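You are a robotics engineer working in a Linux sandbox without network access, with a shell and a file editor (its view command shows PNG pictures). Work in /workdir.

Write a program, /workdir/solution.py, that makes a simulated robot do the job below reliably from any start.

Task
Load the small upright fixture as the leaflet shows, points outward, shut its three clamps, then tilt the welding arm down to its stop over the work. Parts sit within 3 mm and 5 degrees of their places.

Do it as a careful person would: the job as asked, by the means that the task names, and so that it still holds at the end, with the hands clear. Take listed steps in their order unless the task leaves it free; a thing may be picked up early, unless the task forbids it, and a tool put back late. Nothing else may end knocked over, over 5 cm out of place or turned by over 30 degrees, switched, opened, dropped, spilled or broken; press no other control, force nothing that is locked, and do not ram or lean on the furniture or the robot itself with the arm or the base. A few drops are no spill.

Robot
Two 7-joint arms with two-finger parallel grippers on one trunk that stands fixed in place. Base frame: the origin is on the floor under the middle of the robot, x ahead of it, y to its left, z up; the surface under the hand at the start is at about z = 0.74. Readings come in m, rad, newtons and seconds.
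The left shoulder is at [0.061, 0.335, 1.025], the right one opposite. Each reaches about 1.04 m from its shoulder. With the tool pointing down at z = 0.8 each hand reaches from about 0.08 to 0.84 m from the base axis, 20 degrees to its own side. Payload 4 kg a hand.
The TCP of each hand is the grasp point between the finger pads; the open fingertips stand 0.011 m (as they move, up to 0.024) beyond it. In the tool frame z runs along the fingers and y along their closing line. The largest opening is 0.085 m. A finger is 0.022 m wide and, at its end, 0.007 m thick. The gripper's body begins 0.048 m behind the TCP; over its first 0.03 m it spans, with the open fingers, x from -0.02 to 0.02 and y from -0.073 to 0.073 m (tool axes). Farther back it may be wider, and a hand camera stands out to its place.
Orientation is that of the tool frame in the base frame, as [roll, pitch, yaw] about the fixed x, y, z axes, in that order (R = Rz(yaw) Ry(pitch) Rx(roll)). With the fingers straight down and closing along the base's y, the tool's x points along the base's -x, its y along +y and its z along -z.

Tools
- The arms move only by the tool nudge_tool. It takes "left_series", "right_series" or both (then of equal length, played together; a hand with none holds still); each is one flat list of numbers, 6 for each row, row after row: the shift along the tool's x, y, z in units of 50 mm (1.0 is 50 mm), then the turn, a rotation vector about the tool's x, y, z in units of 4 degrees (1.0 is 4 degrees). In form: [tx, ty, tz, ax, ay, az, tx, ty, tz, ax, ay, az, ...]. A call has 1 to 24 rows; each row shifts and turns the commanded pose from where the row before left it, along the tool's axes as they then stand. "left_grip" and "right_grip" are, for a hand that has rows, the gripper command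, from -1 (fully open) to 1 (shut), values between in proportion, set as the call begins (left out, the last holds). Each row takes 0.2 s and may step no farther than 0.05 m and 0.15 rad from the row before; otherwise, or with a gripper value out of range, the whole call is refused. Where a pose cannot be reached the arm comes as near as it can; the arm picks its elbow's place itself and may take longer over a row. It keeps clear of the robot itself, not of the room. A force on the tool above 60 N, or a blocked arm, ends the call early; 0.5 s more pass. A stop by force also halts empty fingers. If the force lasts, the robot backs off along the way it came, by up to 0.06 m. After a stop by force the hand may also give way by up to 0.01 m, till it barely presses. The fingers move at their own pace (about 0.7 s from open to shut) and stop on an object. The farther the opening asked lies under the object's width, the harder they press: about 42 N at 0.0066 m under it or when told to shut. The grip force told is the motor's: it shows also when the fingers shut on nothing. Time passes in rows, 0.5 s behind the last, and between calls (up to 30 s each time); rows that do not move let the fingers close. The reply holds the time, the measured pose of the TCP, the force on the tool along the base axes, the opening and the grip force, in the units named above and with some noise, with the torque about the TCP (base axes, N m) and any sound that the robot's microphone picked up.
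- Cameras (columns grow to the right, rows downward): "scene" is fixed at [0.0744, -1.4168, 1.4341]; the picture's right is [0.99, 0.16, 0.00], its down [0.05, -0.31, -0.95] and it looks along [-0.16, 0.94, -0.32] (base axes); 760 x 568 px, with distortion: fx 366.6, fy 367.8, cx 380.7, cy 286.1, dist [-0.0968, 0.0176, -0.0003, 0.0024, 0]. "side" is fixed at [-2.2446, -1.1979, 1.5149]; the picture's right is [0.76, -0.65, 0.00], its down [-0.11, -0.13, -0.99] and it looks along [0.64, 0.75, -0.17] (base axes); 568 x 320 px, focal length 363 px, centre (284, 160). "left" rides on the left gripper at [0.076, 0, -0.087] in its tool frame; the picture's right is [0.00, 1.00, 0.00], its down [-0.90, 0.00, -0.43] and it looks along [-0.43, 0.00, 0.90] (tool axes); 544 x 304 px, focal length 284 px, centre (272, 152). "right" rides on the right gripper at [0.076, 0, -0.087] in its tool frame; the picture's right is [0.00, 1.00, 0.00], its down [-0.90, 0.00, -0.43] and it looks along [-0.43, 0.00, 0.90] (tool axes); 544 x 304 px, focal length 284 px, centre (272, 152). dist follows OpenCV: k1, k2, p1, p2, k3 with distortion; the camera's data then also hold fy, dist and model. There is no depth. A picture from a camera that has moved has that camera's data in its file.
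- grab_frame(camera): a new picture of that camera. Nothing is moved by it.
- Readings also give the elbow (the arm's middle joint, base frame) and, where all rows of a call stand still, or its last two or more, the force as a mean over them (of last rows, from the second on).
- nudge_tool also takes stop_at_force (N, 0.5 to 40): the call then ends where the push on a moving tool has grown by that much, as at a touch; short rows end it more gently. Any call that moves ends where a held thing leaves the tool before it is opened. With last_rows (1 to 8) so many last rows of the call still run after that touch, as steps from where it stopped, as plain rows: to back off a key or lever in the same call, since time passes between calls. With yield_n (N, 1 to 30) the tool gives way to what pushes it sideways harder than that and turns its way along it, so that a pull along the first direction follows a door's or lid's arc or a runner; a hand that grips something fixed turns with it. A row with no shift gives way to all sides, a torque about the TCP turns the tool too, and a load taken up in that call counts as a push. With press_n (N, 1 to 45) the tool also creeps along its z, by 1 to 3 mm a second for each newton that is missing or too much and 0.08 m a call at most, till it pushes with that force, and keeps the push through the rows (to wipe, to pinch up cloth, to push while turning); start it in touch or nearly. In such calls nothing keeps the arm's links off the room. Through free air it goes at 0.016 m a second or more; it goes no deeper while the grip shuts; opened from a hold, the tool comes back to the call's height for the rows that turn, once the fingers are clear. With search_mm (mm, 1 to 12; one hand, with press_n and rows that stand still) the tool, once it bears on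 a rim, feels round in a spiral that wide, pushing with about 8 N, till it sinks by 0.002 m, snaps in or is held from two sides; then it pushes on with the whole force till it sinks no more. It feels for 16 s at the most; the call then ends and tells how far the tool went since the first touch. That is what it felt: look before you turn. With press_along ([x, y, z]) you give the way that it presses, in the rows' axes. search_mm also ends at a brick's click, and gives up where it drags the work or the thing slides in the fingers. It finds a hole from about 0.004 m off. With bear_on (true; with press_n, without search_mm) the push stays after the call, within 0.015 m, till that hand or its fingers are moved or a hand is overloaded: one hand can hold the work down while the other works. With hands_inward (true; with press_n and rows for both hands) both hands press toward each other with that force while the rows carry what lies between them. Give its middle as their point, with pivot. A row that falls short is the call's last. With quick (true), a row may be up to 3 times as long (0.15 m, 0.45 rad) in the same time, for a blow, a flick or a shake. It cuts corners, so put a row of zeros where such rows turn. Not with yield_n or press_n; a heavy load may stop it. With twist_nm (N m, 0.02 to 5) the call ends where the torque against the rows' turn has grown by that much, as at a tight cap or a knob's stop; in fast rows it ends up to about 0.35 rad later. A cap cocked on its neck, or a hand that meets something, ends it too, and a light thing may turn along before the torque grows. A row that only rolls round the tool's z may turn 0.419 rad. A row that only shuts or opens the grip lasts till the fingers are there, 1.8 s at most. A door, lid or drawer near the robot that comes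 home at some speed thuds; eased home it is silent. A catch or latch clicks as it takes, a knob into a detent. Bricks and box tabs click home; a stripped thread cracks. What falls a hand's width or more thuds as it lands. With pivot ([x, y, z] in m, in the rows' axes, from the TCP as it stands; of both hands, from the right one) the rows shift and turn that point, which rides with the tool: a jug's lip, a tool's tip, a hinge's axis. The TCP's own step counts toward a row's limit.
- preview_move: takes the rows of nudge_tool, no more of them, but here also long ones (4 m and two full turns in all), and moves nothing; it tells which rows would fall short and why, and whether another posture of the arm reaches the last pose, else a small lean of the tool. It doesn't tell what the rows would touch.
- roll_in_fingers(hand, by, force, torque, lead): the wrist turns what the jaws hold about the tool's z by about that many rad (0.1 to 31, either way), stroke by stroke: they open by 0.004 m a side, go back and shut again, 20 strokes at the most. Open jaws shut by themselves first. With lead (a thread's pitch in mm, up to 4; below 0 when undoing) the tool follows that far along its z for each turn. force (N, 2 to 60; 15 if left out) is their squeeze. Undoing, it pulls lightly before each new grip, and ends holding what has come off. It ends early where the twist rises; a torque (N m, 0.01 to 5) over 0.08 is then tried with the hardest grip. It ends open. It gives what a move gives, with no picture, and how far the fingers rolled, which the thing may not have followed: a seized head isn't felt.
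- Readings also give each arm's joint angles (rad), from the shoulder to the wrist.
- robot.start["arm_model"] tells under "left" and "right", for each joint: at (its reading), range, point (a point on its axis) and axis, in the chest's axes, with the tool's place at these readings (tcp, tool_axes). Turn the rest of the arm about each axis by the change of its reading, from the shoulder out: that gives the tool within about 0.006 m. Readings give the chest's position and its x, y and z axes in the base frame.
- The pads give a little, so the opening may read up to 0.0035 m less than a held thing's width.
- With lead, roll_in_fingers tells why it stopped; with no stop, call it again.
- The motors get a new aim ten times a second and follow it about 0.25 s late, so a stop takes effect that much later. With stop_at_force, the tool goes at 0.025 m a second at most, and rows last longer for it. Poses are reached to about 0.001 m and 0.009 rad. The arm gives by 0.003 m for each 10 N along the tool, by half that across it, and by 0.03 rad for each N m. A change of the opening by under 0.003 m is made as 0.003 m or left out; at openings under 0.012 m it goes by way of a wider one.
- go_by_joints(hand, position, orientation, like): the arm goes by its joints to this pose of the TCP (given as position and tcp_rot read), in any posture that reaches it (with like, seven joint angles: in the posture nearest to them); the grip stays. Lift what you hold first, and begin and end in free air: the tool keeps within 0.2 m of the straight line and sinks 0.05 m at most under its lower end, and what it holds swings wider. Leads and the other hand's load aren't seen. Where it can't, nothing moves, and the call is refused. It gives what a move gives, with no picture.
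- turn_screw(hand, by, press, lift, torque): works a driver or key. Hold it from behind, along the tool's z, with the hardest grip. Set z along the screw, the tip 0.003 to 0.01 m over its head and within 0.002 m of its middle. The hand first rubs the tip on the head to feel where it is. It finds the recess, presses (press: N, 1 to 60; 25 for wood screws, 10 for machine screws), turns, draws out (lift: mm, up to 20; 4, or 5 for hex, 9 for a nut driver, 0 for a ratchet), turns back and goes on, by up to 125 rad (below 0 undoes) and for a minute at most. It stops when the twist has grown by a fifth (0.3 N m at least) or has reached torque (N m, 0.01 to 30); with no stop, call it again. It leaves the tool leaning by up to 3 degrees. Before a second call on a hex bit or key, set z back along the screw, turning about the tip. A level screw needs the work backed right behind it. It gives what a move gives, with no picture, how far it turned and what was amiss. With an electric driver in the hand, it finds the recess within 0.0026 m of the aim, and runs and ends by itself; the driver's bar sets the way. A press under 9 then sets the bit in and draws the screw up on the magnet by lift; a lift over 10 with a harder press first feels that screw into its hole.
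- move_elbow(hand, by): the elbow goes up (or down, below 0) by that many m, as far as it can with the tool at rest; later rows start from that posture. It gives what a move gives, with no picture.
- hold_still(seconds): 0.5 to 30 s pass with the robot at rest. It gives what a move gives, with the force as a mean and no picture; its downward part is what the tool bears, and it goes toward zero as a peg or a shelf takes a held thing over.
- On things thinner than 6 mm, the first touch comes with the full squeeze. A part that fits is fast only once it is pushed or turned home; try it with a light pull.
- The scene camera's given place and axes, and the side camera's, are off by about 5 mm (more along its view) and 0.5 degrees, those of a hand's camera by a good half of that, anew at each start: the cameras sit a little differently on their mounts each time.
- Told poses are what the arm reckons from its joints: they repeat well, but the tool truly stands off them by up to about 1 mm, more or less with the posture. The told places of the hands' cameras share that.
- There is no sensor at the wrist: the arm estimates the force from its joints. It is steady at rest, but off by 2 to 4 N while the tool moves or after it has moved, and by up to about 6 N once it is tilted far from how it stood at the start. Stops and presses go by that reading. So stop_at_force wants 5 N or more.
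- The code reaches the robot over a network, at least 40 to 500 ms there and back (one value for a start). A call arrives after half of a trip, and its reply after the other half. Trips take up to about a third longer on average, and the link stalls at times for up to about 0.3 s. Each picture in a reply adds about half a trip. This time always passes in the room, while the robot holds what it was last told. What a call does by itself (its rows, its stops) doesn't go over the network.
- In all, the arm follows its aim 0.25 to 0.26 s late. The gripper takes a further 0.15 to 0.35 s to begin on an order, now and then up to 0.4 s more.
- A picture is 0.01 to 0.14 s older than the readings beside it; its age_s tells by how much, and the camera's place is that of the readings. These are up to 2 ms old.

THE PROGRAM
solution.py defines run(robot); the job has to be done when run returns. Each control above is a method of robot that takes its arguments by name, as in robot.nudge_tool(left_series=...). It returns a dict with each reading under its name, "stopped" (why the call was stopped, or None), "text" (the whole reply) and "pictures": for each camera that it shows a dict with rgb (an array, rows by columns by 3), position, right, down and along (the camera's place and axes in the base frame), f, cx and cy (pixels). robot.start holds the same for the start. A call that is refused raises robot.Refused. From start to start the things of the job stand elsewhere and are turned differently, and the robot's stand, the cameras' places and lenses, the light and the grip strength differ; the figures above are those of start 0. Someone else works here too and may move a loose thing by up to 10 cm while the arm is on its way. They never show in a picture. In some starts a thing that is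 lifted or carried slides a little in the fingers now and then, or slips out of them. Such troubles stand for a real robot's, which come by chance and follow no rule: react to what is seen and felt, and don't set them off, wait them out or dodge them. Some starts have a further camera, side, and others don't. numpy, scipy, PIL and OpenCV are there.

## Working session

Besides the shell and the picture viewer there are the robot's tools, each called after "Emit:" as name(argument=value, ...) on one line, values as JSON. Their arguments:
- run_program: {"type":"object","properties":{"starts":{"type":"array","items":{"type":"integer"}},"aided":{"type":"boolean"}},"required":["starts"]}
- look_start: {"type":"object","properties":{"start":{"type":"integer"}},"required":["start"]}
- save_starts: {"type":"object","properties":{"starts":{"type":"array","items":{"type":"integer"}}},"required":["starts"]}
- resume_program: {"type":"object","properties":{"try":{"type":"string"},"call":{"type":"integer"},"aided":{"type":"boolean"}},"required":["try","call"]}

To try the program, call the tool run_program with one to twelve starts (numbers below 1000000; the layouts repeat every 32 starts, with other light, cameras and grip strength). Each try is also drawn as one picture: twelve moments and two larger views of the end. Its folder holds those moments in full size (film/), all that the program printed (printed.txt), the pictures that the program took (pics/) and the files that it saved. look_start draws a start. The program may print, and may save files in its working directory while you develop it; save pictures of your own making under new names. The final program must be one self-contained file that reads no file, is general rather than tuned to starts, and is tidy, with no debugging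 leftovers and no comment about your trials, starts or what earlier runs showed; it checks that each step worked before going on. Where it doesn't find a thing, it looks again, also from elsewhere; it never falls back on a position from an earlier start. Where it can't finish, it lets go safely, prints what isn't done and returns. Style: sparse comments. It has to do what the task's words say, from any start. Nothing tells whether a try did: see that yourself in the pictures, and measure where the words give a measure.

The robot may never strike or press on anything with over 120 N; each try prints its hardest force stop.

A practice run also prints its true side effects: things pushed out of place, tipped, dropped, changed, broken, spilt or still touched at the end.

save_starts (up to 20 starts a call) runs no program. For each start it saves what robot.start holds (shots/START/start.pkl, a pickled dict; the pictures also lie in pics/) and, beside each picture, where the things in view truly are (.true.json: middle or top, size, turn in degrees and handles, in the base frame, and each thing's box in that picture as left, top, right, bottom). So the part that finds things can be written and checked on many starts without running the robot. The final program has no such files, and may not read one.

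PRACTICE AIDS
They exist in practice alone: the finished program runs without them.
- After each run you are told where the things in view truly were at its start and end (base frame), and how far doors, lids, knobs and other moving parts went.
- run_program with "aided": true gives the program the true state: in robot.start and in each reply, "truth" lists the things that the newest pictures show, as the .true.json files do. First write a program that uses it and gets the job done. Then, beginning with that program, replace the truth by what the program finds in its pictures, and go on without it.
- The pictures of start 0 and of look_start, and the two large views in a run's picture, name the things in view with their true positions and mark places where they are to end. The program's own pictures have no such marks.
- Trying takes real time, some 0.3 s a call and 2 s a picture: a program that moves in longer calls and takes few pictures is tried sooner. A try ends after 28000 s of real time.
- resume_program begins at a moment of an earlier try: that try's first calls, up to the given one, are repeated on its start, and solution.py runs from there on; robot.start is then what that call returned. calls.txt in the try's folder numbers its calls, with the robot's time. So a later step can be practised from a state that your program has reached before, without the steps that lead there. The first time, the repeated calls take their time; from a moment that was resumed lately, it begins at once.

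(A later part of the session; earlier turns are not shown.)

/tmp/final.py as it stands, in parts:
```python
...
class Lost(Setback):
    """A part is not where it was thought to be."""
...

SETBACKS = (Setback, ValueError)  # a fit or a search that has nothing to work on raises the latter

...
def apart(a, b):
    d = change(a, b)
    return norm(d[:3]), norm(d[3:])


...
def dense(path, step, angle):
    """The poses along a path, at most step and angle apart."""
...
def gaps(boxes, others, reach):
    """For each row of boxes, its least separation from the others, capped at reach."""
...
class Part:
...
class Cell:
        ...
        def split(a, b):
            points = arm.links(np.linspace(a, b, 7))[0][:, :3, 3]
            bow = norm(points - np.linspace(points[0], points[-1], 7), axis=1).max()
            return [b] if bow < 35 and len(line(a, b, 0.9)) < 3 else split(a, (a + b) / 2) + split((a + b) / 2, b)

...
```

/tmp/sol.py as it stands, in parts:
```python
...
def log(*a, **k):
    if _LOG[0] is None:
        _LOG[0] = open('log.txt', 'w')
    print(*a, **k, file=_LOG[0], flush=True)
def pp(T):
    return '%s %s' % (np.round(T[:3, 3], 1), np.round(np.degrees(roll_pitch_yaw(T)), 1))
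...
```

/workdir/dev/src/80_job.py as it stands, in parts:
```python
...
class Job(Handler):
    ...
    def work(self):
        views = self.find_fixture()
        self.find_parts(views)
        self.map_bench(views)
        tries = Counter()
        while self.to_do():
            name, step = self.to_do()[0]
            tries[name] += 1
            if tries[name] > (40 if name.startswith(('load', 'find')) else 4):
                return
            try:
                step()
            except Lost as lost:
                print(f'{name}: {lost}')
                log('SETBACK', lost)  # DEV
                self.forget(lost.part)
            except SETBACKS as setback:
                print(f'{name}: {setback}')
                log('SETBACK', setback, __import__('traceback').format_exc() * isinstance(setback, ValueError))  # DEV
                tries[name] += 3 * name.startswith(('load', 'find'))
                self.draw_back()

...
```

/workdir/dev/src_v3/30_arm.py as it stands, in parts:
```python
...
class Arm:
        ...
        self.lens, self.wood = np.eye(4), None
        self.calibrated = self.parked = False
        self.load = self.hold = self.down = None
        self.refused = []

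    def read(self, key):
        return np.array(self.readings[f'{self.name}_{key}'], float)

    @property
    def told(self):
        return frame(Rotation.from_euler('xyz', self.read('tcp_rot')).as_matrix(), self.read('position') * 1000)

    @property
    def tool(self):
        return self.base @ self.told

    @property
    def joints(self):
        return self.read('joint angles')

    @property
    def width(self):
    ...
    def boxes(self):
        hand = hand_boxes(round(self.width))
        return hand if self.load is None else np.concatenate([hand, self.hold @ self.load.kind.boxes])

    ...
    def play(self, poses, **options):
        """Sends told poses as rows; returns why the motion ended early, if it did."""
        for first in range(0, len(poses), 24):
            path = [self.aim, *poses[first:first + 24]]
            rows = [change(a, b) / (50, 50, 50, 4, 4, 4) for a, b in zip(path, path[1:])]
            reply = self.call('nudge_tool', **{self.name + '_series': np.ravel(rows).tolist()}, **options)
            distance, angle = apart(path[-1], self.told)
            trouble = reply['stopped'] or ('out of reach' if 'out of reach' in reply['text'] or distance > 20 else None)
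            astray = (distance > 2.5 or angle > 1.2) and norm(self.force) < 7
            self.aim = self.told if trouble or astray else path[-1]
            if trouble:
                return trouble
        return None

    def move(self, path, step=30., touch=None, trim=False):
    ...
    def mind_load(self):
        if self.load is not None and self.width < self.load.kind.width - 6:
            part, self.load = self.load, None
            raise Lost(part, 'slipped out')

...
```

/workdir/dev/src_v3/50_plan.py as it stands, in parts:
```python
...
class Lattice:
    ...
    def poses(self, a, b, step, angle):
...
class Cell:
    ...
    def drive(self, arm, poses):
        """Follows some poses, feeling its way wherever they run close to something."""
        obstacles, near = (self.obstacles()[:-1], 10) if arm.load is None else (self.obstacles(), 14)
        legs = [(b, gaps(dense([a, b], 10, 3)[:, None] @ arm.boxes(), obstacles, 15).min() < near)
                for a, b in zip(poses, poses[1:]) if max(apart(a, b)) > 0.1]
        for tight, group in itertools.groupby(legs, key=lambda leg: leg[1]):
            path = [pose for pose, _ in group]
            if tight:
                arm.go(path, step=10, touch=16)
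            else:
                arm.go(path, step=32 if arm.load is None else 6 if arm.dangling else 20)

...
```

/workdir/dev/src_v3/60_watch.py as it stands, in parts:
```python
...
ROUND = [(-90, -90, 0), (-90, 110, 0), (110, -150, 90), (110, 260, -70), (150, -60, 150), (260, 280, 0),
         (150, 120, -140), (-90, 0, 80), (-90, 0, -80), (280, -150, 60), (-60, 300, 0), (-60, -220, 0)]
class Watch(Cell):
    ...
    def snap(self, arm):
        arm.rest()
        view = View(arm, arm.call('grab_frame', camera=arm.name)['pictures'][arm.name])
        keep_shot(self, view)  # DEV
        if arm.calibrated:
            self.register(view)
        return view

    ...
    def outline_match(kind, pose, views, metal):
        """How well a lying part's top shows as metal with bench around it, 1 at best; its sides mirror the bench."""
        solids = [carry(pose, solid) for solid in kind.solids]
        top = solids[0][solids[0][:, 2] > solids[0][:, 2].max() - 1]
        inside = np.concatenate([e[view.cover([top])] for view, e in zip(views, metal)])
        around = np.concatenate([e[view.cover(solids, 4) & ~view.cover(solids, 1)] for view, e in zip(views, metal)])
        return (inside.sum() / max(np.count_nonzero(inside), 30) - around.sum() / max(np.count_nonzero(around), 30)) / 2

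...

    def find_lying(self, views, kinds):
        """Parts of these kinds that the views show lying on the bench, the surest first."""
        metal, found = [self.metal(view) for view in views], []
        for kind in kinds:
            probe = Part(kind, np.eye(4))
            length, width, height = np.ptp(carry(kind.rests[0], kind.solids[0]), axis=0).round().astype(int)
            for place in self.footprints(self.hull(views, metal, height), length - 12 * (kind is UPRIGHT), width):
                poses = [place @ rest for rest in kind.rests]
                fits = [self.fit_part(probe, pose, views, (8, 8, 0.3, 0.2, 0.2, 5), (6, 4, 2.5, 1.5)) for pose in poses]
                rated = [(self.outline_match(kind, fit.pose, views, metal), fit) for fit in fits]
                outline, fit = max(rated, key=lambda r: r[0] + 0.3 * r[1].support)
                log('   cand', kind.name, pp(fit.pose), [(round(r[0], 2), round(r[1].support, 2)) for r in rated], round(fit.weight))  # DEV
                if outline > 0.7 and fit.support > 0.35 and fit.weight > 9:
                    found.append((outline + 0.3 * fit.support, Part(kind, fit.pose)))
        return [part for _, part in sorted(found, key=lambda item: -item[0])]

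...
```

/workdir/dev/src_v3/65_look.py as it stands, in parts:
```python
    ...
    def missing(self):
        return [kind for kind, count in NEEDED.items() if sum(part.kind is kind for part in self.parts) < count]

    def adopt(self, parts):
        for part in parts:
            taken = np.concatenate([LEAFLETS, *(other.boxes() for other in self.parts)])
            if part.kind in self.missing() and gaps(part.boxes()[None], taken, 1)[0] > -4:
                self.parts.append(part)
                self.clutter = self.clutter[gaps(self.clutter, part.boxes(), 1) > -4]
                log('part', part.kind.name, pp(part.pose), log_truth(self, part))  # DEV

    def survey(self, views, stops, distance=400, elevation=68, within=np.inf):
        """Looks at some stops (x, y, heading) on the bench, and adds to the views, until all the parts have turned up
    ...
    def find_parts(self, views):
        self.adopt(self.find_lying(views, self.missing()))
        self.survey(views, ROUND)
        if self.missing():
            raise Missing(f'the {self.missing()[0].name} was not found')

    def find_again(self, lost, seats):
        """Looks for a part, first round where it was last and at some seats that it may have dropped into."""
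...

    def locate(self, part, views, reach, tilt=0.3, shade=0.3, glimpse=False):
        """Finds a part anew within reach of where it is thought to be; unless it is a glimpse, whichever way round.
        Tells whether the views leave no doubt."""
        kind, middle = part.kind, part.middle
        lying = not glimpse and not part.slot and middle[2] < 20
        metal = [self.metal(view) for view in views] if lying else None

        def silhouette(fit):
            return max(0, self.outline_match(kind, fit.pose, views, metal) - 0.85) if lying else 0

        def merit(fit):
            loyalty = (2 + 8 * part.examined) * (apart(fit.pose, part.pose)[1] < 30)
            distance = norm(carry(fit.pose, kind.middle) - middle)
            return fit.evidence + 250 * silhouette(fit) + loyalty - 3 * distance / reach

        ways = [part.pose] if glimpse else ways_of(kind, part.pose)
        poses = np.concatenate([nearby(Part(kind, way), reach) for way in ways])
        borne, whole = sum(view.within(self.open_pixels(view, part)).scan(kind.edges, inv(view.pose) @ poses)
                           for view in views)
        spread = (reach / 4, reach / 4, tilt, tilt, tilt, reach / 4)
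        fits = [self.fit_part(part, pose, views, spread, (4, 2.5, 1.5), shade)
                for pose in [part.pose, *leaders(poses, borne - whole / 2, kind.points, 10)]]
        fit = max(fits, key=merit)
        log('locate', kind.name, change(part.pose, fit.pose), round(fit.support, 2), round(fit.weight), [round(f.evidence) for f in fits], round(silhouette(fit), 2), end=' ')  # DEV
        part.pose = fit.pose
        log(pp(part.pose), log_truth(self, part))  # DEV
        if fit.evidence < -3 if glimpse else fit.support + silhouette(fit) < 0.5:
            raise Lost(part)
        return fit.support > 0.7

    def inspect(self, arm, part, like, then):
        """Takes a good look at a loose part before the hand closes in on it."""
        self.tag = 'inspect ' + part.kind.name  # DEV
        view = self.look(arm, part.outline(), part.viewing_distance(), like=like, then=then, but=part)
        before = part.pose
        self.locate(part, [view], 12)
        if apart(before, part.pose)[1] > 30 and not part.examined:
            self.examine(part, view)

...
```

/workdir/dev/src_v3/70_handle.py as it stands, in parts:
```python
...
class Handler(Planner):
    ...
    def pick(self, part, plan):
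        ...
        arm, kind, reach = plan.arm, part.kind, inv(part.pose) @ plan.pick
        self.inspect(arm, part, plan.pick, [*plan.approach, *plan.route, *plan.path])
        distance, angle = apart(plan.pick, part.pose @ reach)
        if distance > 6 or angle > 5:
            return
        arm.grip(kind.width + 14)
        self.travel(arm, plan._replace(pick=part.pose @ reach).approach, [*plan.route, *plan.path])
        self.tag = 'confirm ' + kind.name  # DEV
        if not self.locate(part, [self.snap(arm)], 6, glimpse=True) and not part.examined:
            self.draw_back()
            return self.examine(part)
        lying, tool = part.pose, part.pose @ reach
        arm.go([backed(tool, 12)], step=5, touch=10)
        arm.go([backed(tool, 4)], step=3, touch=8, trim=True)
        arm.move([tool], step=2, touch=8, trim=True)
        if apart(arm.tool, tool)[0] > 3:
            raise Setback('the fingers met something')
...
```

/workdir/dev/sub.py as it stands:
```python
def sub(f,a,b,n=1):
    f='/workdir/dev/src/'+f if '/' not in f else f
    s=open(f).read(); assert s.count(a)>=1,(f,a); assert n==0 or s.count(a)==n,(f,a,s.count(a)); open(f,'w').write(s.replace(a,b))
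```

```bash
cd /workdir; cat dev/slips.py | head -40; cat dev/hook.py | head -70; grep -l "slipped out" runs/01[4-8]_*/log.txt | wc -l
```

```text
import sys,re
for d in sys.argv[1:]:
    L=[re.sub(r' +',' ',l).replace('[ ','[').replace(' ]',']') for l in open(d+'/log.txt')]
    for i,l in enumerate(L):
        if l.startswith('SETBACK') and 'slipped' in l:
            j=max(k for k in range(i) if "_grip': 1.0" in L[k])
            print('==',d[-11:],l.strip()[8:], [x for x in L[:i] if x.startswith('PICK')][-1].split(' 0 ')[0])
            for x in L[j:i]:
                m=re.match(r" #(\d+) t=(\d+) cpu=\d+ nudge \{'\w+': (\d+)(.*?)\} -> (\[.*?\]) (\[.*?\]) w=(\S+) F=\[.*?\] (stopped in row \d+)?.*?(LOAD \[.*?\])?( \[|$)",x)
                if m: print('   ',m[1],'t',m[2],'rows',m[3],m[5],m[6],'w',m[7],m[8] or '','thud' if 'thud' in x else '')
                if x.startswith('hold'): print('    ',x.strip()[:90])
            for x in L[i:i+400]:
                if x.startswith('part '): print('   ->',x.strip()[:100]); break
import pickle as _pickle, time as _time
np.set_printoptions(precision=2, suppress=True, linewidth=200, legacy='1.25')
_LOG = [None]
_SHOTS = []
_T0 = _time.process_time()
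_N = [0]
def log(*a, **k):
    if _LOG[0] is None:
        _LOG[0] = open('log.txt', 'w')
    print(*a, **k, file=_LOG[0], flush=True)
def pp(T):
    return '%s %s' % (np.round(T[:3, 3], 1), np.round(np.degrees(roll_pitch_yaw(T)), 1))
def log_call(arm, control, arguments, reply):
    _N[0] += 1
    extra = [l for l in reply['text'].split('\n') if l.strip() and not l.startswith(('left_', 'right_', 'time', 'chest', 'left joints', 'right joints', 'truth'))]
    a = {k: (len(v) // 6 if k.endswith('series') else v) for k, v in arguments.items() if k not in ('position', 'orientation', 'like')}
    if control == 'grab_frame':
        log('   #%d grab %s' % (_N[0], arm.name)); return
    log('   #%d t=%.0f cpu=%.0f %s %s -> %s w=%.1f F=%s' % (_N[0], reply.get('time', 0), _time.process_time() - _T0, control[:5], a, pp(arm.tool @ inv(DOWN)), arm.width, arm.force), (reply['stopped'] or '')[:90], load_err(arm), str(extra)[:300] if extra else '')
def keep_shot(cell, view):
    arm = view.arm
    _SHOTS.append(dict(hand=arm.name, pic=arm.readings['pictures'][arm.name], truth=arm.readings.get('truth'), tag=getattr(cell, 'tag', ''), call=_N[0],
        last={k: v for k, v in arm.readings.items() if k not in ('pictures', 'truth', 'arm_model')}, base=arm.mean_base, lens=arm.lens, wood=arm.wood,
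        load=None if arm.load not in cell.parts else cell.parts.index(arm.load), hold=arm.hold, parts=[(p.kind.name, p.pose, p.slot is not None) for p in cell.parts],
        levers=[l.angle for l in (*cell.clamps, cell.welder)]))
    log('   shot', len(_SHOTS) - 1, getattr(cell, 'tag', ''))
def save_shots(robot):
    _pickle.dump((robot.start, _SHOTS), open('shots.pkl', 'wb'))
def log_truth(cell, part):
    truth = cell.arms[0].readings.get('truth')
    if not truth: return ''
    e = truth_err(part, truth, truth_base(cell.robot.start['truth']))
    return 'ERR %s' % (None if e is None else np.round(e, 1))
def load_err(arm):
    truth = arm.readings.get('truth')
    if not truth or arm.load is None: return ''
    e = truth_err(arm.load, truth, truth_base(arm.robot.start['truth']))
    return 'LOAD %s' % (None if e is None else np.round(e, 1))
19
```

```bash
cd /workdir; for f in $(grep -l "upright slipped out" runs/01[3-8]_*/log.txt); do echo "== $f"; grep -E "^ *#|SETBACK|^PUT" $f | grep -B3 -A1 "upright slipped out" | cut -c1-270 | sed -e 's/  */ /g'; done | head -120
```

```text
== runs/014_start4/log.txt
PUT right upright left right upright 0 [-20. 222.3 161.6] [ 0. 0. 90.] [ -0.3 -76.5 34.8] [ 0. 0. 180.]
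 #190 t=395 cpu=56 nudge {'left_series': 10} -> [-68.2 169.9 201.1] [ 0.3 -0. 53.8] w=24.8 F=[ 0.7 1.9 -0.2] LOAD [ 0.2 -0.4 -0.4 -0.2 0. ] 
 #191 t=397 cpu=56 nudge {'left_series': 12, 'stop_at_force': 16} -> [-94.1 140.7 201.7] [ 0.3 -0.2 34.3] w=6.4 F=[1.61 1.6 2.7 ] stopped in row 7 (left hand): the held thing left the tool; the commanded pose is now the LOAD [ -4.2 -11.9 39.2 -3.7 3. ] ['stopped
SETBACK the upright slipped out
 #192 t=400 cpu=57 nudge {'left_series': 5, 'left_grip': 0.08235294117647063} -> [-94. 140.8 201.7] [ 0.3 -0.1 34.4] w=38.8 F=[0.8 1.2 1.1] 
== runs/014_start5/log.txt
 #205 t=472 cpu=49 nudge {'left_series': 24} -> [-95.2 243.5 202. ] [ 0.2 -12. 0. ] w=24.7 F=[ 0.9 0.1 -4.3] LOAD [ 1.4 -1.2 -0.8 0.1 1. ] 
 #206 t=482 cpu=49 nudge {'left_series': 24, 'stop_at_force': 16} -> [-126. 8.2 201.9] [ 0.2 -11.9 -0. ] w=24.7 F=[ 0.4 0.9 -2.9] LOAD [ 1.5 -0.5 -0.9 -0. 1. ] 
 #207 t=484 cpu=49 nudge {'left_series': 9, 'stop_at_force': 16} -> [-131.2 -30.5 203.4] [ 0.4 -12.1 -0. ] w=5.2 F=[-0.1 2.1 1.7] stopped in row 5 (left hand): the held thing left the tool; the commanded pose is now the LOAD [ 1.6 -15. 40.7 -7. 2. ] ['st
SETBACK the upright slipped out
 #208 t=486 cpu=49 nudge {'left_series': 5, 'left_grip': 0.08235294117647063} -> [-131.1 -30.2 203.5] [ 0.5 -12.1 -0. ] w=38.7 F=[-0.4 1.4 0.8] 
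== runs/014_start8/log.txt
PUT right upright left right upright 0 [-30.8 241. 161.6] [ 0. 0. 150.] [ -0.3 -76.5 34.8] [ 0. 0. 180.]
 #182 t=375 cpu=48 nudge {'left_series': 24} -> [-100.4 137.9 202.3] [-0. 0.4 51.3] w=24.8 F=[ 0.21 -0.22 -5.3 ] LOAD [ 0.6 0.6 -0.6 0.3 0. ] 
 #183 t=377 cpu=48 nudge {'left_series': 24} -> [-120.1 111.1 203.5] [-0.1 0.4 22.8] w=4.0 F=[ 1.48 -0.78 -0.2 ] stopped in row 7 (left hand): the held thing left the tool; the commanded pose is now the LOAD [ -4. -13.3 40.6 -3.2 0. ] ['stopped in row 7 (left
SETBACK the upright slipped out
 #184 t=379 cpu=48 nudge {'left_series': 5, 'left_grip': 0.08235294117647063} -> [-120.2 111. 203.5] [ 0.1 0.4 22.8] w=38.9 F=[ 1.13 -0.99 -2.2 ] 
== runs/014_start9/log.txt
 #215 grab right
PUT right upright right right upright 0 [-90.6 -70.2 161.6] [ -0.2 -0. -150.7] [ -0.3 -76.5 34.8] [ 0. 0. 180.]
 #216 t=557 cpu=82 nudge {'right_series': 24} -> [-99.7 -68.2 211.3] [ 0.4 -0.1 -46.9] w=0.0 F=[ 0. -0.9 -0.7] stopped in row 23 (right hand): the held thing left the tool; the commanded pose is now th LOAD [19.6 22.6 49. 12.1 12. ] ['stopped in row 23 (right hand
SETBACK the upright slipped out
 #217 t=559 cpu=82 nudge {'right_series': 5, 'right_grip': 0.08235294117647063} -> [-99.6 -68.2 211.4] [ 0.2 -0.1 -47.1] w=38.8 F=[-0.2 -0.7 -0.7] ['heard: thud']
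== runs/015_start1/log.txt
 #317 grab left
PUT left upright left left upright 0 [-19.6 285. 161.7] [ -0.1 0.1 -89.2] [-0.3 75.9 34.8] [-0. -0. 0.]
 #318 t=737 cpu=103 nudge {'left_series': 24} -> [-23.4 282.1 203.2] [ 0. 0.1 -86.4] w=4.8 F=[-0.3 -0.49 8.1 ] stopped in row 4 (left hand): the held thing left the tool; the commanded pose is now the LOAD [ 4.1 -7.3 39.8 0.6 5. ] ['stopped in row 4 (left han
SETBACK the upright slipped out
 #319 t=740 cpu=103 nudge {'left_series': 5, 'left_grip': 0.08235294117647063} -> [-23.2 281.7 205.1] [ 0.1 0.2 -86.4] w=38.9 F=[0.2 0.4 0.9] 
--
PUT left upright right left upright 0 [-16.3 291. 161.7] [ -0.1 0. -85.5] [-0.3 75.9 34.8] [-0. -0. 0.]
 #360 t=848 cpu=127 nudge {'right_series': 24} -> [-117.5 222.7 199.2] [ -0.1 0.2 -14. ] w=25.3 F=[ 0.9 -0.8 -2.8] LOAD [ 0.5 -0.6 -0.1 0. 0. ] 
 #361 t=849 cpu=127 nudge {'right_series': 5} -> [-130.2 213.7 205.1] [ 0.1 -0.3 -3.9] w=2.3 F=[ 0.5 -1.5 8.1] stopped in row 4 (right hand): the held thing left the tool; the commanded pose is now the LOAD [-7.5 0.7 41.9 0.1 7. ] ['stopped in row 4 (right hand)
SETBACK the upright slipped out
 #362 t=853 cpu=127 nudge {'right_series': 5, 'right_grip': 0.08235294117647063} -> [-130.3 213.9 209.1] [ 0.2 -0.6 -3.8] w=38.9 F=[ 0.8 -1.7 0.5] 
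== runs/015_start14/log.txt
 #206 grab left
PUT right upright left right upright 0 [139.8 189.9 161.6] [-0. -0. 90.] [ -0.3 -75.9 34.8] [ -0. -0. 180.]
 #207 t=480 cpu=67 nudge {'left_series': 24} -> [133.9 189.6 206.6] [ 0.1 0.2 90.2] w=0.7 F=[ 1.9 -0.1 3.5] stopped in row 4 (left hand): the held thing left the tool; the commanded pose is now the LOAD [ 4.9 -0.1 43.3 0.2 5. ] ['stopped in row 4 (left hand): the
SETBACK the upright slipped out
 #208 t=482 cpu=67 nudge {'left_series': 5, 'left_grip': 0.08235294117647063} -> [134.1 189.6 206.8] [-0. 0.2 90.2] w=38.9 F=[0.2 0.3 0.2] 
--
PUT right upright left right upright 0 [138.7 190.4 161.9] [ 0.3 -0.1 90.2] [ -0.3 -75.9 34.8] [ -0. -0. 180.]
 #240 t=562 cpu=85 nudge {'left_series': 3, 'stop_at_force': 16} -> [137.6 189.7 198.4] [ 0.4 0.2 89.7] w=25.3 F=[ 0.9 -0.5 -3.5] LOAD [ 1.4 0.3 -1.1 -0.3 0. ] 
 #241 t=564 cpu=85 nudge {'left_series': 24} -> [ 24.2 224.2 198. ] [ 0.7 0.1 90.2] w=0.0 F=[ 1.3 -0.7 0.6] stopped in row 11 (left hand): the held thing left the tool; the commanded pose is now the LOAD [ 37.6 -58. 88.5 1.5 102. ] ['stopped in row 11 (left hand
SETBACK the upright slipped out
 #242 t=566 cpu=85 nudge {'left_series': 5, 'left_grip': 0.08235294117647063} -> [ 24.1 224.7 198.4] [ 0.8 0.1 90.2] w=38.9 F=[-0.2 -0.2 -0.3] 
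== runs/015_start6/log.txt
 #184 grab left
PUT right upright left right upright 0 [124.1 222.1 161.6] [-0. -0. 90.] [ -0.3 -75.9 34.8] [ -0. -0. 180.]
 #185 t=408 cpu=55 nudge {'left_series': 24} -> [118. 221.1 204. ] [-0.2 -0.2 86. ] w=4.1 F=[-1. -0.2 2.9] stopped in row 5 (left hand): the held thing left the tool; the commanded pose is now the LOAD [ 2.7 1.2 41.4 -1. 6. ] ['stopped in row 5 (left hand): the
SETBACK the upright slipped out
 #186 t=410 cpu=55 nudge {'left_series': 5, 'left_grip': 0.08235294117647063} -> [118.1 221.3 204.1] [-0.1 -0.2 86.1] w=38.8 F=[-0. -0.9 -0.9] 
== runs/015_start7/log.txt
 #123 grab left
PUT right upright left None 0 [ -8. 240. 27.1] [ 0. 40. -2.2] [188. 148. 0.] [ -0. -0. -30.]
 #124 t=298 cpu=92 nudge {'left_series': 19, 'stop_at_force': 16} -> [ 69.6 203.4 132.6] [ -9.9 6.7 -17.4] w=0.0 F=[-1.69 -2.2 0.5 ] stopped in row 19 (left hand): the held thing left the tool; the commanded pose is now the LOAD [-39.3 7.1 92. -8.6 90. ] ['s
SETBACK the upright slipped out
 #125 t=301 cpu=92 nudge {'left_series': 5, 'left_grip': 0.08235294117647063} -> [ 69.5 203.5 132.5] [ -9.9 6.8 -17.4] w=38.6 F=[-1.89 -2.2 0.5 ] 
== runs/015_start9/log.txt
 #160 grab left
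PUT right upright left None 0 [119.2 168.4 25.8] [ -0. 0. 143.8] [-100. -76. 0.] [-0. -0. 30.]
 #161 t=402 cpu=63 nudge {'left_series': 24, 'stop_at_force': 16} -> [ 98.4 179.8 156.9] [ -0.3 3.3 143.4] w=0.0 F=[ 1.8 -1.3 2.3] stopped in row 15 (left hand): the held thing left the tool; the commanded pose is now the LOAD [ -7.4 -7.6 130.7 -4.4 90. ] ['hear
SETBACK the upright slipped out
 #162 t=404 cpu=63 nudge {'left_series': 5, 'left_grip': 0.08235294117647063} -> [ 98.5 180.2 157.2] [ -0.3 3.3 143.5] w=38.8 F=[ 1.3 -0.7 2.7] 
== runs/016_start19/log.txt
 #265 t=594 cpu=52 nudge {'left_series': 3, 'stop_at_force': 16} -> [ -9.4 273.6 197.8] [ 0. 0.1 30. ] w=25.2 F=[ 0.6 -0.4 -3.6] LOAD [ 1.1 1.1 -0.4 -0. 0. ] 
 #266 t=600 cpu=52 nudge {'left_series': 22} -> [-97. 191.4 198.4] [-0.5 -0.2 0.1] w=25.2 F=[ 1.2 -0.3 -3.9] LOAD [ 0.6 0.7 -0.8 0.1 1. ] 
 #267 t=605 cpu=52 nudge {'left_series': 12, 'stop_at_force': 16} -> [-92.4 78. 199.8] [-0.4 -0.2 -0. ] w=8.3 F=[ 0.6 -1.2 0.7] stopped in row 12 (left hand): the held thing left the tool; the commanded pose is now the LOAD [ 1.1 0.5 36.6 2. 6. ] ['stopped in r
SETBACK the upright slipped out
 #268 t=607 cpu=52 nudge {'left_series': 5, 'left_grip': 0.08235294117647063} -> [-92.5 78.2 199.7] [-0.6 -0.2 -0. ] w=39.3 F=[-0.3 0. -1.7] 
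== runs/016_start32/log.txt
 #372 grab left
PUT left upright left left upright 0 [-19.9 282.5 161.6] [ -0. -0. -90.] [-0.3 75.9 34.8] [-0. -0. 0.]
 #373 t=774 cpu=89 nudge {'left_series': 24} -> [-47.1 251.8 197.9] [ -0.4 -0.1 -59.6] w=11.2 F=[-0.99 1.5 0.7 ] stopped in row 19 (left hand): the held thing left the tool; the commanded pose is now the LOAD [ 2.2 -2.8 36. 3.4 5. ] ['stopped in row 19 (left ha
SETBACK the upright slipped out
 #374 t=776 cpu=89 nudge {'left_series': 5, 'left_grip': 0.08235294117647063} -> [-46.8 252.1 197.9] [ -0.4 -0.1 -59.6] w=38.7 F=[-1.69 2.11 0.7 ] 
== runs/016_start4/log.txt
PUT right upright left right upright 0 [-20.1 221.5 161.6] [-0. -0. 90.] [ -0.3 -75.9 34.8] [ -0. -0. 180.]
 #245 t=545 cpu=76 nudge {'left_series': 24} -> [-56.6 205.7 197.9] [ 0.1 -0.2 47.1] w=25.2 F=[ 1.8 1.59 -2.3 ] LOAD [ 0.1 -0.2 -0.7 0.1 1. ] 
 #246 t=550 cpu=76 nudge {'left_series': 24} -> [-95.2 189.5 198.1] [ 0.3 -0.1 0. ] w=10.4 F=[-0.1 0.7 2.7] stopped in row 23 (left hand): the held thing left the tool; the commanded pose is now the LOAD [-3.8 -7.2 34.6 -8. 2. ] ['stopped in row 23 (left hand): t
SETBACK the upright slipped out
 #247 t=552 cpu=76 nudge {'left_series': 5, 'left_grip': 0.08235294117647063} -> [-95.2 189.3 198.1] [ 0.4 -0.1 0. ] w=38.8 F=[0.2 0. 1.3] 
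== runs/017_start40/log.txt
 #308 grab left
PUT left upright left None 0 [-71.7 265.7 28.2] [ 0. 15. 60.] [-20. 260. 0.] [-0. -0. 0.]
 #309 t=696 cpu=64 nudge {'left_series': 5, 'stop_at_force': 16} -> [-73. 264.1 65.4] [-10.7 7.8 48.6] w=0.0 F=[0.71 0.42 0.9 ] stopped in row 5 (left hand): the held thing left the tool; the commanded pose is now the LOAD [ 1.5 -4.5 32.1 -6.4 90. ] ['stopped in
SETBACK the upright slipped out
 #310 t=698 cpu=64 nudge {'left_series': 5, 'left_grip': 0.08235294117647063} -> [-72.9 264.2 65.6] [-10.7 7.8 48.6] w=38.9 F=[0.57 0.42 0.6 ] 
== runs/018_start50/log.txt
 #202 t=442 cpu=50 nudge {'right_series': 24} -> [-39.6 206.3 196.2] [ 0.1 -0. 73.4] w=25.2 F=[-0.11 2.01 -4.2 ] LOAD [-0.5 0.7 0.6 -0.6 0. ] 
 #203 t=447 cpu=50 nudge {'right_series': 24} -> [-85.1 192.5 196.4] [ 0.2 0. 14.5] w=25.2 F=[-0.21 2.21 -5.2 ] LOAD [ 0.4 1.1 0.8 -0.5 0. ] 
 #204 t=453 cpu=50 nudge {'right_series': 24} -> [-130.3 104.4 198. ] [ 1. 0. -0.2] w=10.9 F=[-1.4 1.3 1.61] stopped in row 23 (right hand): the held thing left the tool; the commanded pose is now th LOAD [-4.7 -5.7 36.5 -2.1 1. ] ['stopped in row 23 (right 
SETBACK the upright slipped out
 #205 t=455 cpu=50 nudge {'right_series': 5, 'right_grip': 0.08235294117647063} -> [-130.2 104.4 197. ] [ 0.5 0.1 -0.2] w=39.2 F=[-0.2 1.2 0.6] 
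== runs/018_start66/log.txt
 #207 t=428 cpu=55 nudge {'right_series': 24} -> [ 10.3 231.1 197.6] [-0.1 0.3 0.4] w=3.1 F=[ 0.8 -1.3 -3.4] LOAD [-23.3 -1. 34.3 0.4 18. ] 
 #208 t=433 cpu=55 nudge {'right_series': 24} -> [-96.6 184.6 198.3] [-0. 0.2 0.3] w=3.1 F=[-0.11 0.79 -2.7 ] LOAD [-22. -4.4 35. 0.3 16. ] 
 #209 t=437 cpu=55 nudge {'right_series': 19} -> [-136.2 89. 198.8] [-0.1 0.2 0.3] w=3.1 F=[-0.1 -0.11 -3. ] LOAD [-20.6 -9.1 35.5 0.3 15. ] 
SETBACK the upright slipped out
 #210 t=440 cpu=55 nudge {'right_series': 5, 'right_grip': 0.08235294117647063} -> [-136.2 89.2 198.1] [-0.1 0.2 0.3] w=38.6 F=[-0.9 -0.2 0.9] ['heard: thud, thud']
```

```bash
cd /workdir; cat > dev/tinsp.py <<'EOF'
import glob,re,sys
import numpy as np
rows=[]
for f in sorted(glob.glob('runs/01[5-9]_*/log.txt')+glob.glob('runs/02*_*/log.txt')):
    tag=''
    for l in open(f):
        l=re.sub(r' +',' ',l)
        m=re.match(r' shot \d+ (.*)',l)
        if m: tag=m[1].strip()
        m=re.match(r'locate (foot|upright|cross tube) \[(.*?)\] (\S+) (\d+) \[(.*?)\] (\S+) \[(.*?)\] \[(.*?)\] ERR \[(.*?)\]',l)
        if m and tag.startswith(('inspect','examine')):
            e=np.array(m[9].split(),float); ang=np.array(m[8].split(),float)
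            ok=np.abs(e[:3]).max()<5
            standing=m[1]=='upright' and abs(ang[1])<30 and abs(ang[0])<30
            rows.append((tag,standing,float(m[3])+float(m[6]),ok,f[5:-8],e))
for key in sorted({(r[0],r[1]) for r in rows}):
    R=[r for r in rows if (r[0],r[1])==key]
    good=sorted(r[2] for r in R if r[3]); bad=sorted((round(r[2],2) for r in R if not r[3]),reverse=True)
    print(key,len(R),'good lowest',np.round(good[:8],2),'bad highest',bad[:8])
EOF
python dev/tinsp.py; grep -h "w=" runs/01[78]_*/log.txt | grep LOAD | grep -v "left the tool" | sed -e 's/.*w=\([0-9.]*\).*/\1/' | awk '{printf "%.0f\n",$1}' | sort -n | uniq -c
```

```text
('examine cross tube', False) 2 good lowest [0.87 0.88] bad highest []
('examine foot', False) 5 good lowest [0.9  0.99 1.04 1.05 1.06] bad highest []
('examine upright', np.True_) 2 good lowest [0.78 0.97] bad highest []
('inspect cross tube', False) 31 good lowest [0.79 0.81 0.81 0.82 0.88 0.89 0.92 0.92] bad highest []
('inspect foot', False) 81 good lowest [0.7  0.79 0.81 0.83 0.87 0.88 0.91 0.93] bad highest [0.01]
('inspect upright', np.False_) 57 good lowest [0.65 0.67 0.7  0.74 0.81 0.81 0.82 0.82] bad highest [0.4, 0.29, 0.15]
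('inspect upright', np.True_) 51 good lowest [0.5  0.63 0.75 0.8  0.82 0.83 0.84 0.84] bad highest []
      3 3
      1 11
    905 18
    457 20
     10 21
   1441 25
```

```bash
cd /workdir; python - <<'EOF'
import glob,re
import numpy as np
good=[];bad=[]
for f in sorted(glob.glob('runs/01[4-9]_*/log.txt')):
    L=[re.sub(r' +',' ',l) for l in open(f)]
    lost=False
    for i,l in enumerate(L):
        if l.startswith('SETBACK'): lost=True
        m=re.match(r'part (foot|upright|cross tube) (\[.*?\] \[.*?\]) ERR \[(.*?)\]',l)
        if m:
            c=[x for x in L[max(0,i-40):i] if x.startswith(' cand') and m[2] in x]
            if not c: continue
            pairs=re.findall(r'\((\S+), (\S+)\)',c[-1]); p=max(((float(a),float(b)) for a,b in pairs),key=lambda r:r[0]+.3*r[1])
            e=np.array(m[3].split(),float)
            (good if np.abs(e[:3]).max()<25 else bad).append((m[1],lost,p,f[5:-8],e))
for b in bad: print(b)
for k in ('foot','upright','cross tube'):
  for lost in (0,1):
    G=[g[2] for g in good if g[0]==k and g[1]==lost]
    if G: G=np.array(G); print(k,lost,len(G),np.sort(G[:,0])[:6],np.sort(G[:,1])[:6],np.sort(G[:,0]+.3*G[:,1])[:6].round(2))
EOF
```

```text
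('upright', True, (0.89, 0.69), '014_start4', array([-91.2,  83.7, -79.5, -36.9,   0. ]))
('upright', True, (0.82, 0.42), '014_start4', array([-95.5,  81.9, -79.5, -37.2,   0. ]))
('upright', True, (0.93, 0.5), '014_start8', array([-63.7,  73.8, -79.5, -25.2,   0. ]))
('upright', True, (0.91, 0.5), '014_start9', array([-187.1, -460.5,    0.5,  -94.9,   90. ]))
('upright', True, (0.93, 0.41), '014_start9', array([-186.4, -377.2,    0.5,   84.2,   90. ]))
('upright', True, (0.92, 0.41), '014_start9', array([-186.2, -386.4,    0.5,  -94.5,   90. ]))
('upright', True, (0.93, 0.36), '014_start9', array([-186.3, -379.1,    0.5,   84.3,   90. ]))
('upright', True, (0.75, 0.56), '015_start6', array([223.6, 211.3, -79.5,   4.2,   0. ]))
('upright', True, (0.74, 0.36), '018_start47', array([ 23.4, -41.3, -79.5, -33.7,   0. ]))
('upright', True, (0.74, 0.4), '018_start47', array([ 27.9, -51. , -79.5, -33.9,   0. ]))
('upright', True, (0.81, 0.54), '018_start50', array([ 45.9,   2.4, -79.5,   0.4,   0. ]))
foot 0 108 [0.89 0.91 0.91 0.91 0.92 0.92] [0.69 0.72 0.73 0.74 0.75 0.76] [1.14 1.15 1.15 1.16 1.16 1.16]
foot 1 18 [0.92 0.93 0.93 0.94 0.94 0.94] [0.54 0.71 0.78 0.83 0.83 0.85] [1.14 1.17 1.18 1.19 1.2  1.2 ]
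upright 0 108 [0.92 0.92 0.95 0.95 0.95 0.96] [0.61 0.61 0.63 0.64 0.65 0.65] [1.12 1.13 1.14 1.16 1.16 1.17]
upright 1 14 [0.97 0.98 0.98 0.98 0.99 0.99] [0.65 0.67 0.69 0.75 0.81 0.81] [1.2  1.2  1.2  1.2  1.23 1.23]
cross tube 0 54 [0.92 0.93 0.93 0.93 0.93 0.93] [0.71 0.72 0.72 0.73 0.74 0.74] [1.16 1.16 1.16 1.17 1.17 1.17]
cross tube 1 3 [0.91 0.94 0.96] [0.85 0.88 0.99] [1.2  1.21 1.21]
```

```bash
cd /workdir; python - <<'EOF'
import sys; sys.path.insert(0,'dev')
from sub import sub
sub('30_arm.py','''    @property
    def dangling(self):''','''    @property
    def slipped(self):
        return self.load is not None and self.width < self.load.kind.width - 4.5

    @property
    def dangling(self):''')
sub('30_arm.py','''            if trouble:
                return trouble
        return None
''','''            if trouble or self.slipped:
                return trouble
        return None
''')
sub('30_arm.py','''        if self.load is not None and self.width < self.load.kind.width - 6:
            part, self.load''','''        if self.slipped:
            part, self.load''')
sub('50_plan.py','''        """Follows some poses, feeling its way wherever they run close to something."""
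        obstacles, near = (self.obstacles()[:-1], 10) if arm.load is None else (self.obstacles(), 14)
        legs = [(b, gaps(dense([a, b], 10, 3)[:, None] @ arm.boxes(), obstacles, 15).min() < near)
                for a, b in zip(poses, poses[1:]) if max(apart(a, b)) > 0.1]
        for tight, group in itertools.groupby(legs, key=lambda leg: leg[1]):
            path = [pose for pose, _ in group]
''','''        """Follows some poses, feeling its way wherever they run close to something.
        The grip on a dangling load is checked once that has been raised, lest it be dragged along."""
        obstacles, near = (self.obstacles()[:-1], 10) if arm.load is None else (self.obstacles(), 14)
        legs = [(b, gaps(dense([a, b], 10, 3)[:, None] @ arm.boxes(), obstacles, 15).min() < near,
                 arm.dangling and b[2, 3] > a[2, 3] + 1) for a, b in zip(poses, poses[1:]) if max(apart(a, b)) > 0.1]
        for (tight, _), group in itertools.groupby(legs, key=lambda leg: leg[1:]):
            path = [leg[0] for leg in group]
''')
sub('60_watch.py','''    def find_lying(self, views, kinds):
        """Parts of these kinds that the views show lying on the bench, the surest first."""''','''    def find_lying(self, views, kinds, least=1.1):
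        """Parts of these kinds that the views show lying on the bench with some least sureness, the surest first."""''')
sub('60_watch.py','''                rated = [(self.outline_match(kind, fit.pose, views, metal), fit) for fit in fits]
                outline, fit = max(rated, key=lambda r: r[0] + 0.3 * r[1].support)
                log('   cand', kind.name, pp(fit.pose), [(round(r[0], 2), round(r[1].support, 2)) for r in rated], round(fit.weight))  # DEV
                if outline > 0.7 and fit.support > 0.35 and fit.weight > 9:
                    found.append((outline + 0.3 * fit.support, Part(kind, fit.pose)))
''','''                rated = [(self.outline_match(kind, fit.pose, views, metal) + 0.3 * fit.support, fit) for fit in fits]
                sureness, fit = max(rated, key=lambda item: item[0])
                log('   cand', kind.name, pp(fit.pose), [(round(r[0] - 0.3 * r[1].support, 2), round(r[1].support, 2)) for r in rated], round(fit.weight))  # DEV
                if sureness > least and fit.support > 0.35 and fit.weight > 9:
                    found.append((sureness, Part(kind, fit.pose)))
''')
sub('65_look.py','''        self.survey(views, ROUND)
        if self.missing():
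''','''        self.survey(views, ROUND)
        for some in [views, *([view] for view in views)]:
            self.adopt(self.find_lying(some, self.missing(), 0.85))
        if self.missing():
''')
sub('65_look.py','''    def locate(self, part, views, reach, tilt=0.3, shade=0.3, glimpse=False):
        """Finds a part anew within reach of where it is thought to be; unless it is a glimpse, whichever way round.
        Tells whether the views leave no doubt."""''','''    def locate(self, part, views, reach, tilt=0.3, shade=0.3, glimpse=False, least=0.5):
        """Finds a part anew within reach of where it is thought to be; unless it is a glimpse, whichever way round.
        Tells how well the views bear it out."""''')
sub('65_look.py','''        if fit.evidence < -3 if glimpse else fit.support + silhouette(fit) < 0.5:
            raise Lost(part)
        return fit.support > 0.7
''','''        sureness = fit.support + silhouette(fit)
        if fit.evidence < -3 if glimpse else sureness < least:
            raise Lost(part)
        return sureness
''')
sub('65_look.py','''        self.locate(part, [view], 12)
        if apart(before, part.pose)[1] > 30 and not part.examined:
''','''        doubtful = self.locate(part, [view], 12, least=0.42) < 0.6
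        if (doubtful or apart(before, part.pose)[1] > 30) and not part.examined:
''')
sub('70_handle.py','''if not self.locate(part, [self.snap(arm)], 6, glimpse=True) and not part.examined:''','''if self.locate(part, [self.snap(arm)], 6, glimpse=True) < 0.7 and not part.examined:''')
EOF
grep -n "locate(\|find_lying(" dev/src/*.py dev/*.py | cut -c1-170; sed -n 1,250p dev/src/40_see.py | grep -n "def \|class "
```

```text
dev/src/60_watch.py:145:    def find_lying(self, views, kinds, least=1.1):
dev/src/65_look.py:106:                        found = self.find_lying(some, self.missing())
dev/src/65_look.py:110:        self.adopt(self.find_lying(views, self.missing()))
dev/src/65_look.py:113:            self.adopt(self.find_lying(some, self.missing(), 0.85))
dev/src/65_look.py:134:    def locate(self, part, views, reach, tilt=0.3, shade=0.3, glimpse=False, least=0.5):
dev/src/65_look.py:170:        doubtful = self.locate(part, [view], 12, least=0.42) < 0.6
dev/src/65_look.py:178:        self.locate(part, [*views, look(heading=25), look(heading=-25)], 8, tilt=2, shade=0.7)
dev/src/70_handle.py:320:        if self.locate(part, [self.snap(arm)], 6, glimpse=True) < 0.7 and not part.examined:
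dev/src/70_handle.py:430:            self.locate(part, views, 4, tilt=1, shade=0.7, glimpse=glimpse)
dev/fake.py:54:    def locate(s,*a,**k): return True
dev/tloc.py:14:        try: j.locate(p,[v],*{'inspect':(12,),'confirm':(6,.3,.3,True),'settle':(4,1,.7)}[t[0]]); res=''
dev/treloc.py:13:        try: sure=j.locate(part,[v],12)
3:class View:
6:    def __init__(self, arm, picture):
18:    def pose(self):
21:    def project(self, points):
25:    def within(self, pixels):
31:    def cover(self, solids, grow=0):
41:    def ground(self):
47:    def flatten(self, image, grid, z):
53:    def colour(self, name):
59:    def edge_samples(self, edges, to_camera, blockers):
73:    def edge_pixels(self, points, ways, scale, reach, shade):
93:    def edge_maps(self):
107:    def scan(self, edges, poses):
125:def showing(edges, eye):
130:def spread_over(edges, counts):
137:def leaders(poses, scores, points, count, distance=4.):
149:def hand_mask(width, size, focal, mount):
157:class Grid:
158:    def __init__(self, x0, x1, y0, y1, cell):
163:    def level(self, z):
166:    def index(self, points):
171:class Sighting:
174:    def __init__(self, view, edges, place, blockers=(), shade=1.):
179:    def measure(self, x, reach):
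188:    def misses(self, x):
192:def align(sightings, spread, reaches, x=None):
216:def support(sightings):
220:class Match:
223:    def __init__(self, pose, sightings):
228:def spot_fixture(views, levers):
```

```bash
cd /workdir; python - <<'EOF'
import sys; sys.path.insert(0,'dev')
from sub import sub
sub('10_geom.py','SETBACKS = (Setback, ValueError)  # a fit or a search that has nothing to work on raises the latter','SETBACKS = (Setback, ValueError, IndexError)  # the latter two come of a fit or a search with nothing to work on')
sub('80_job.py',"* isinstance(setback, ValueError))","* (not isinstance(setback, Setback)))")
EOF
export OMP_NUM_THREADS=1 OPENBLAS_NUM_THREADS=1; python dev/build.py; python dev/build.py final out=/tmp/final.py; python dev/lint.py /tmp/final.py; python dev/build.py out=/tmp/sol.py; NOBUILD=1 timeout 280 python dev/fake.py 2 2>&1 | tail -5
```

```text
/workdir/solution.py 2377 lines
/tmp/final.py 2271 lines
once: []
undefined: set()
attrs never read: set()
long: 0
/tmp/sol.py 2377 lines
2 parts 5 t=684 calls=294 swings=21 pics=67 cpu=45 r_ r> r_ l> r_ r> r_ r> r_ r> 
```

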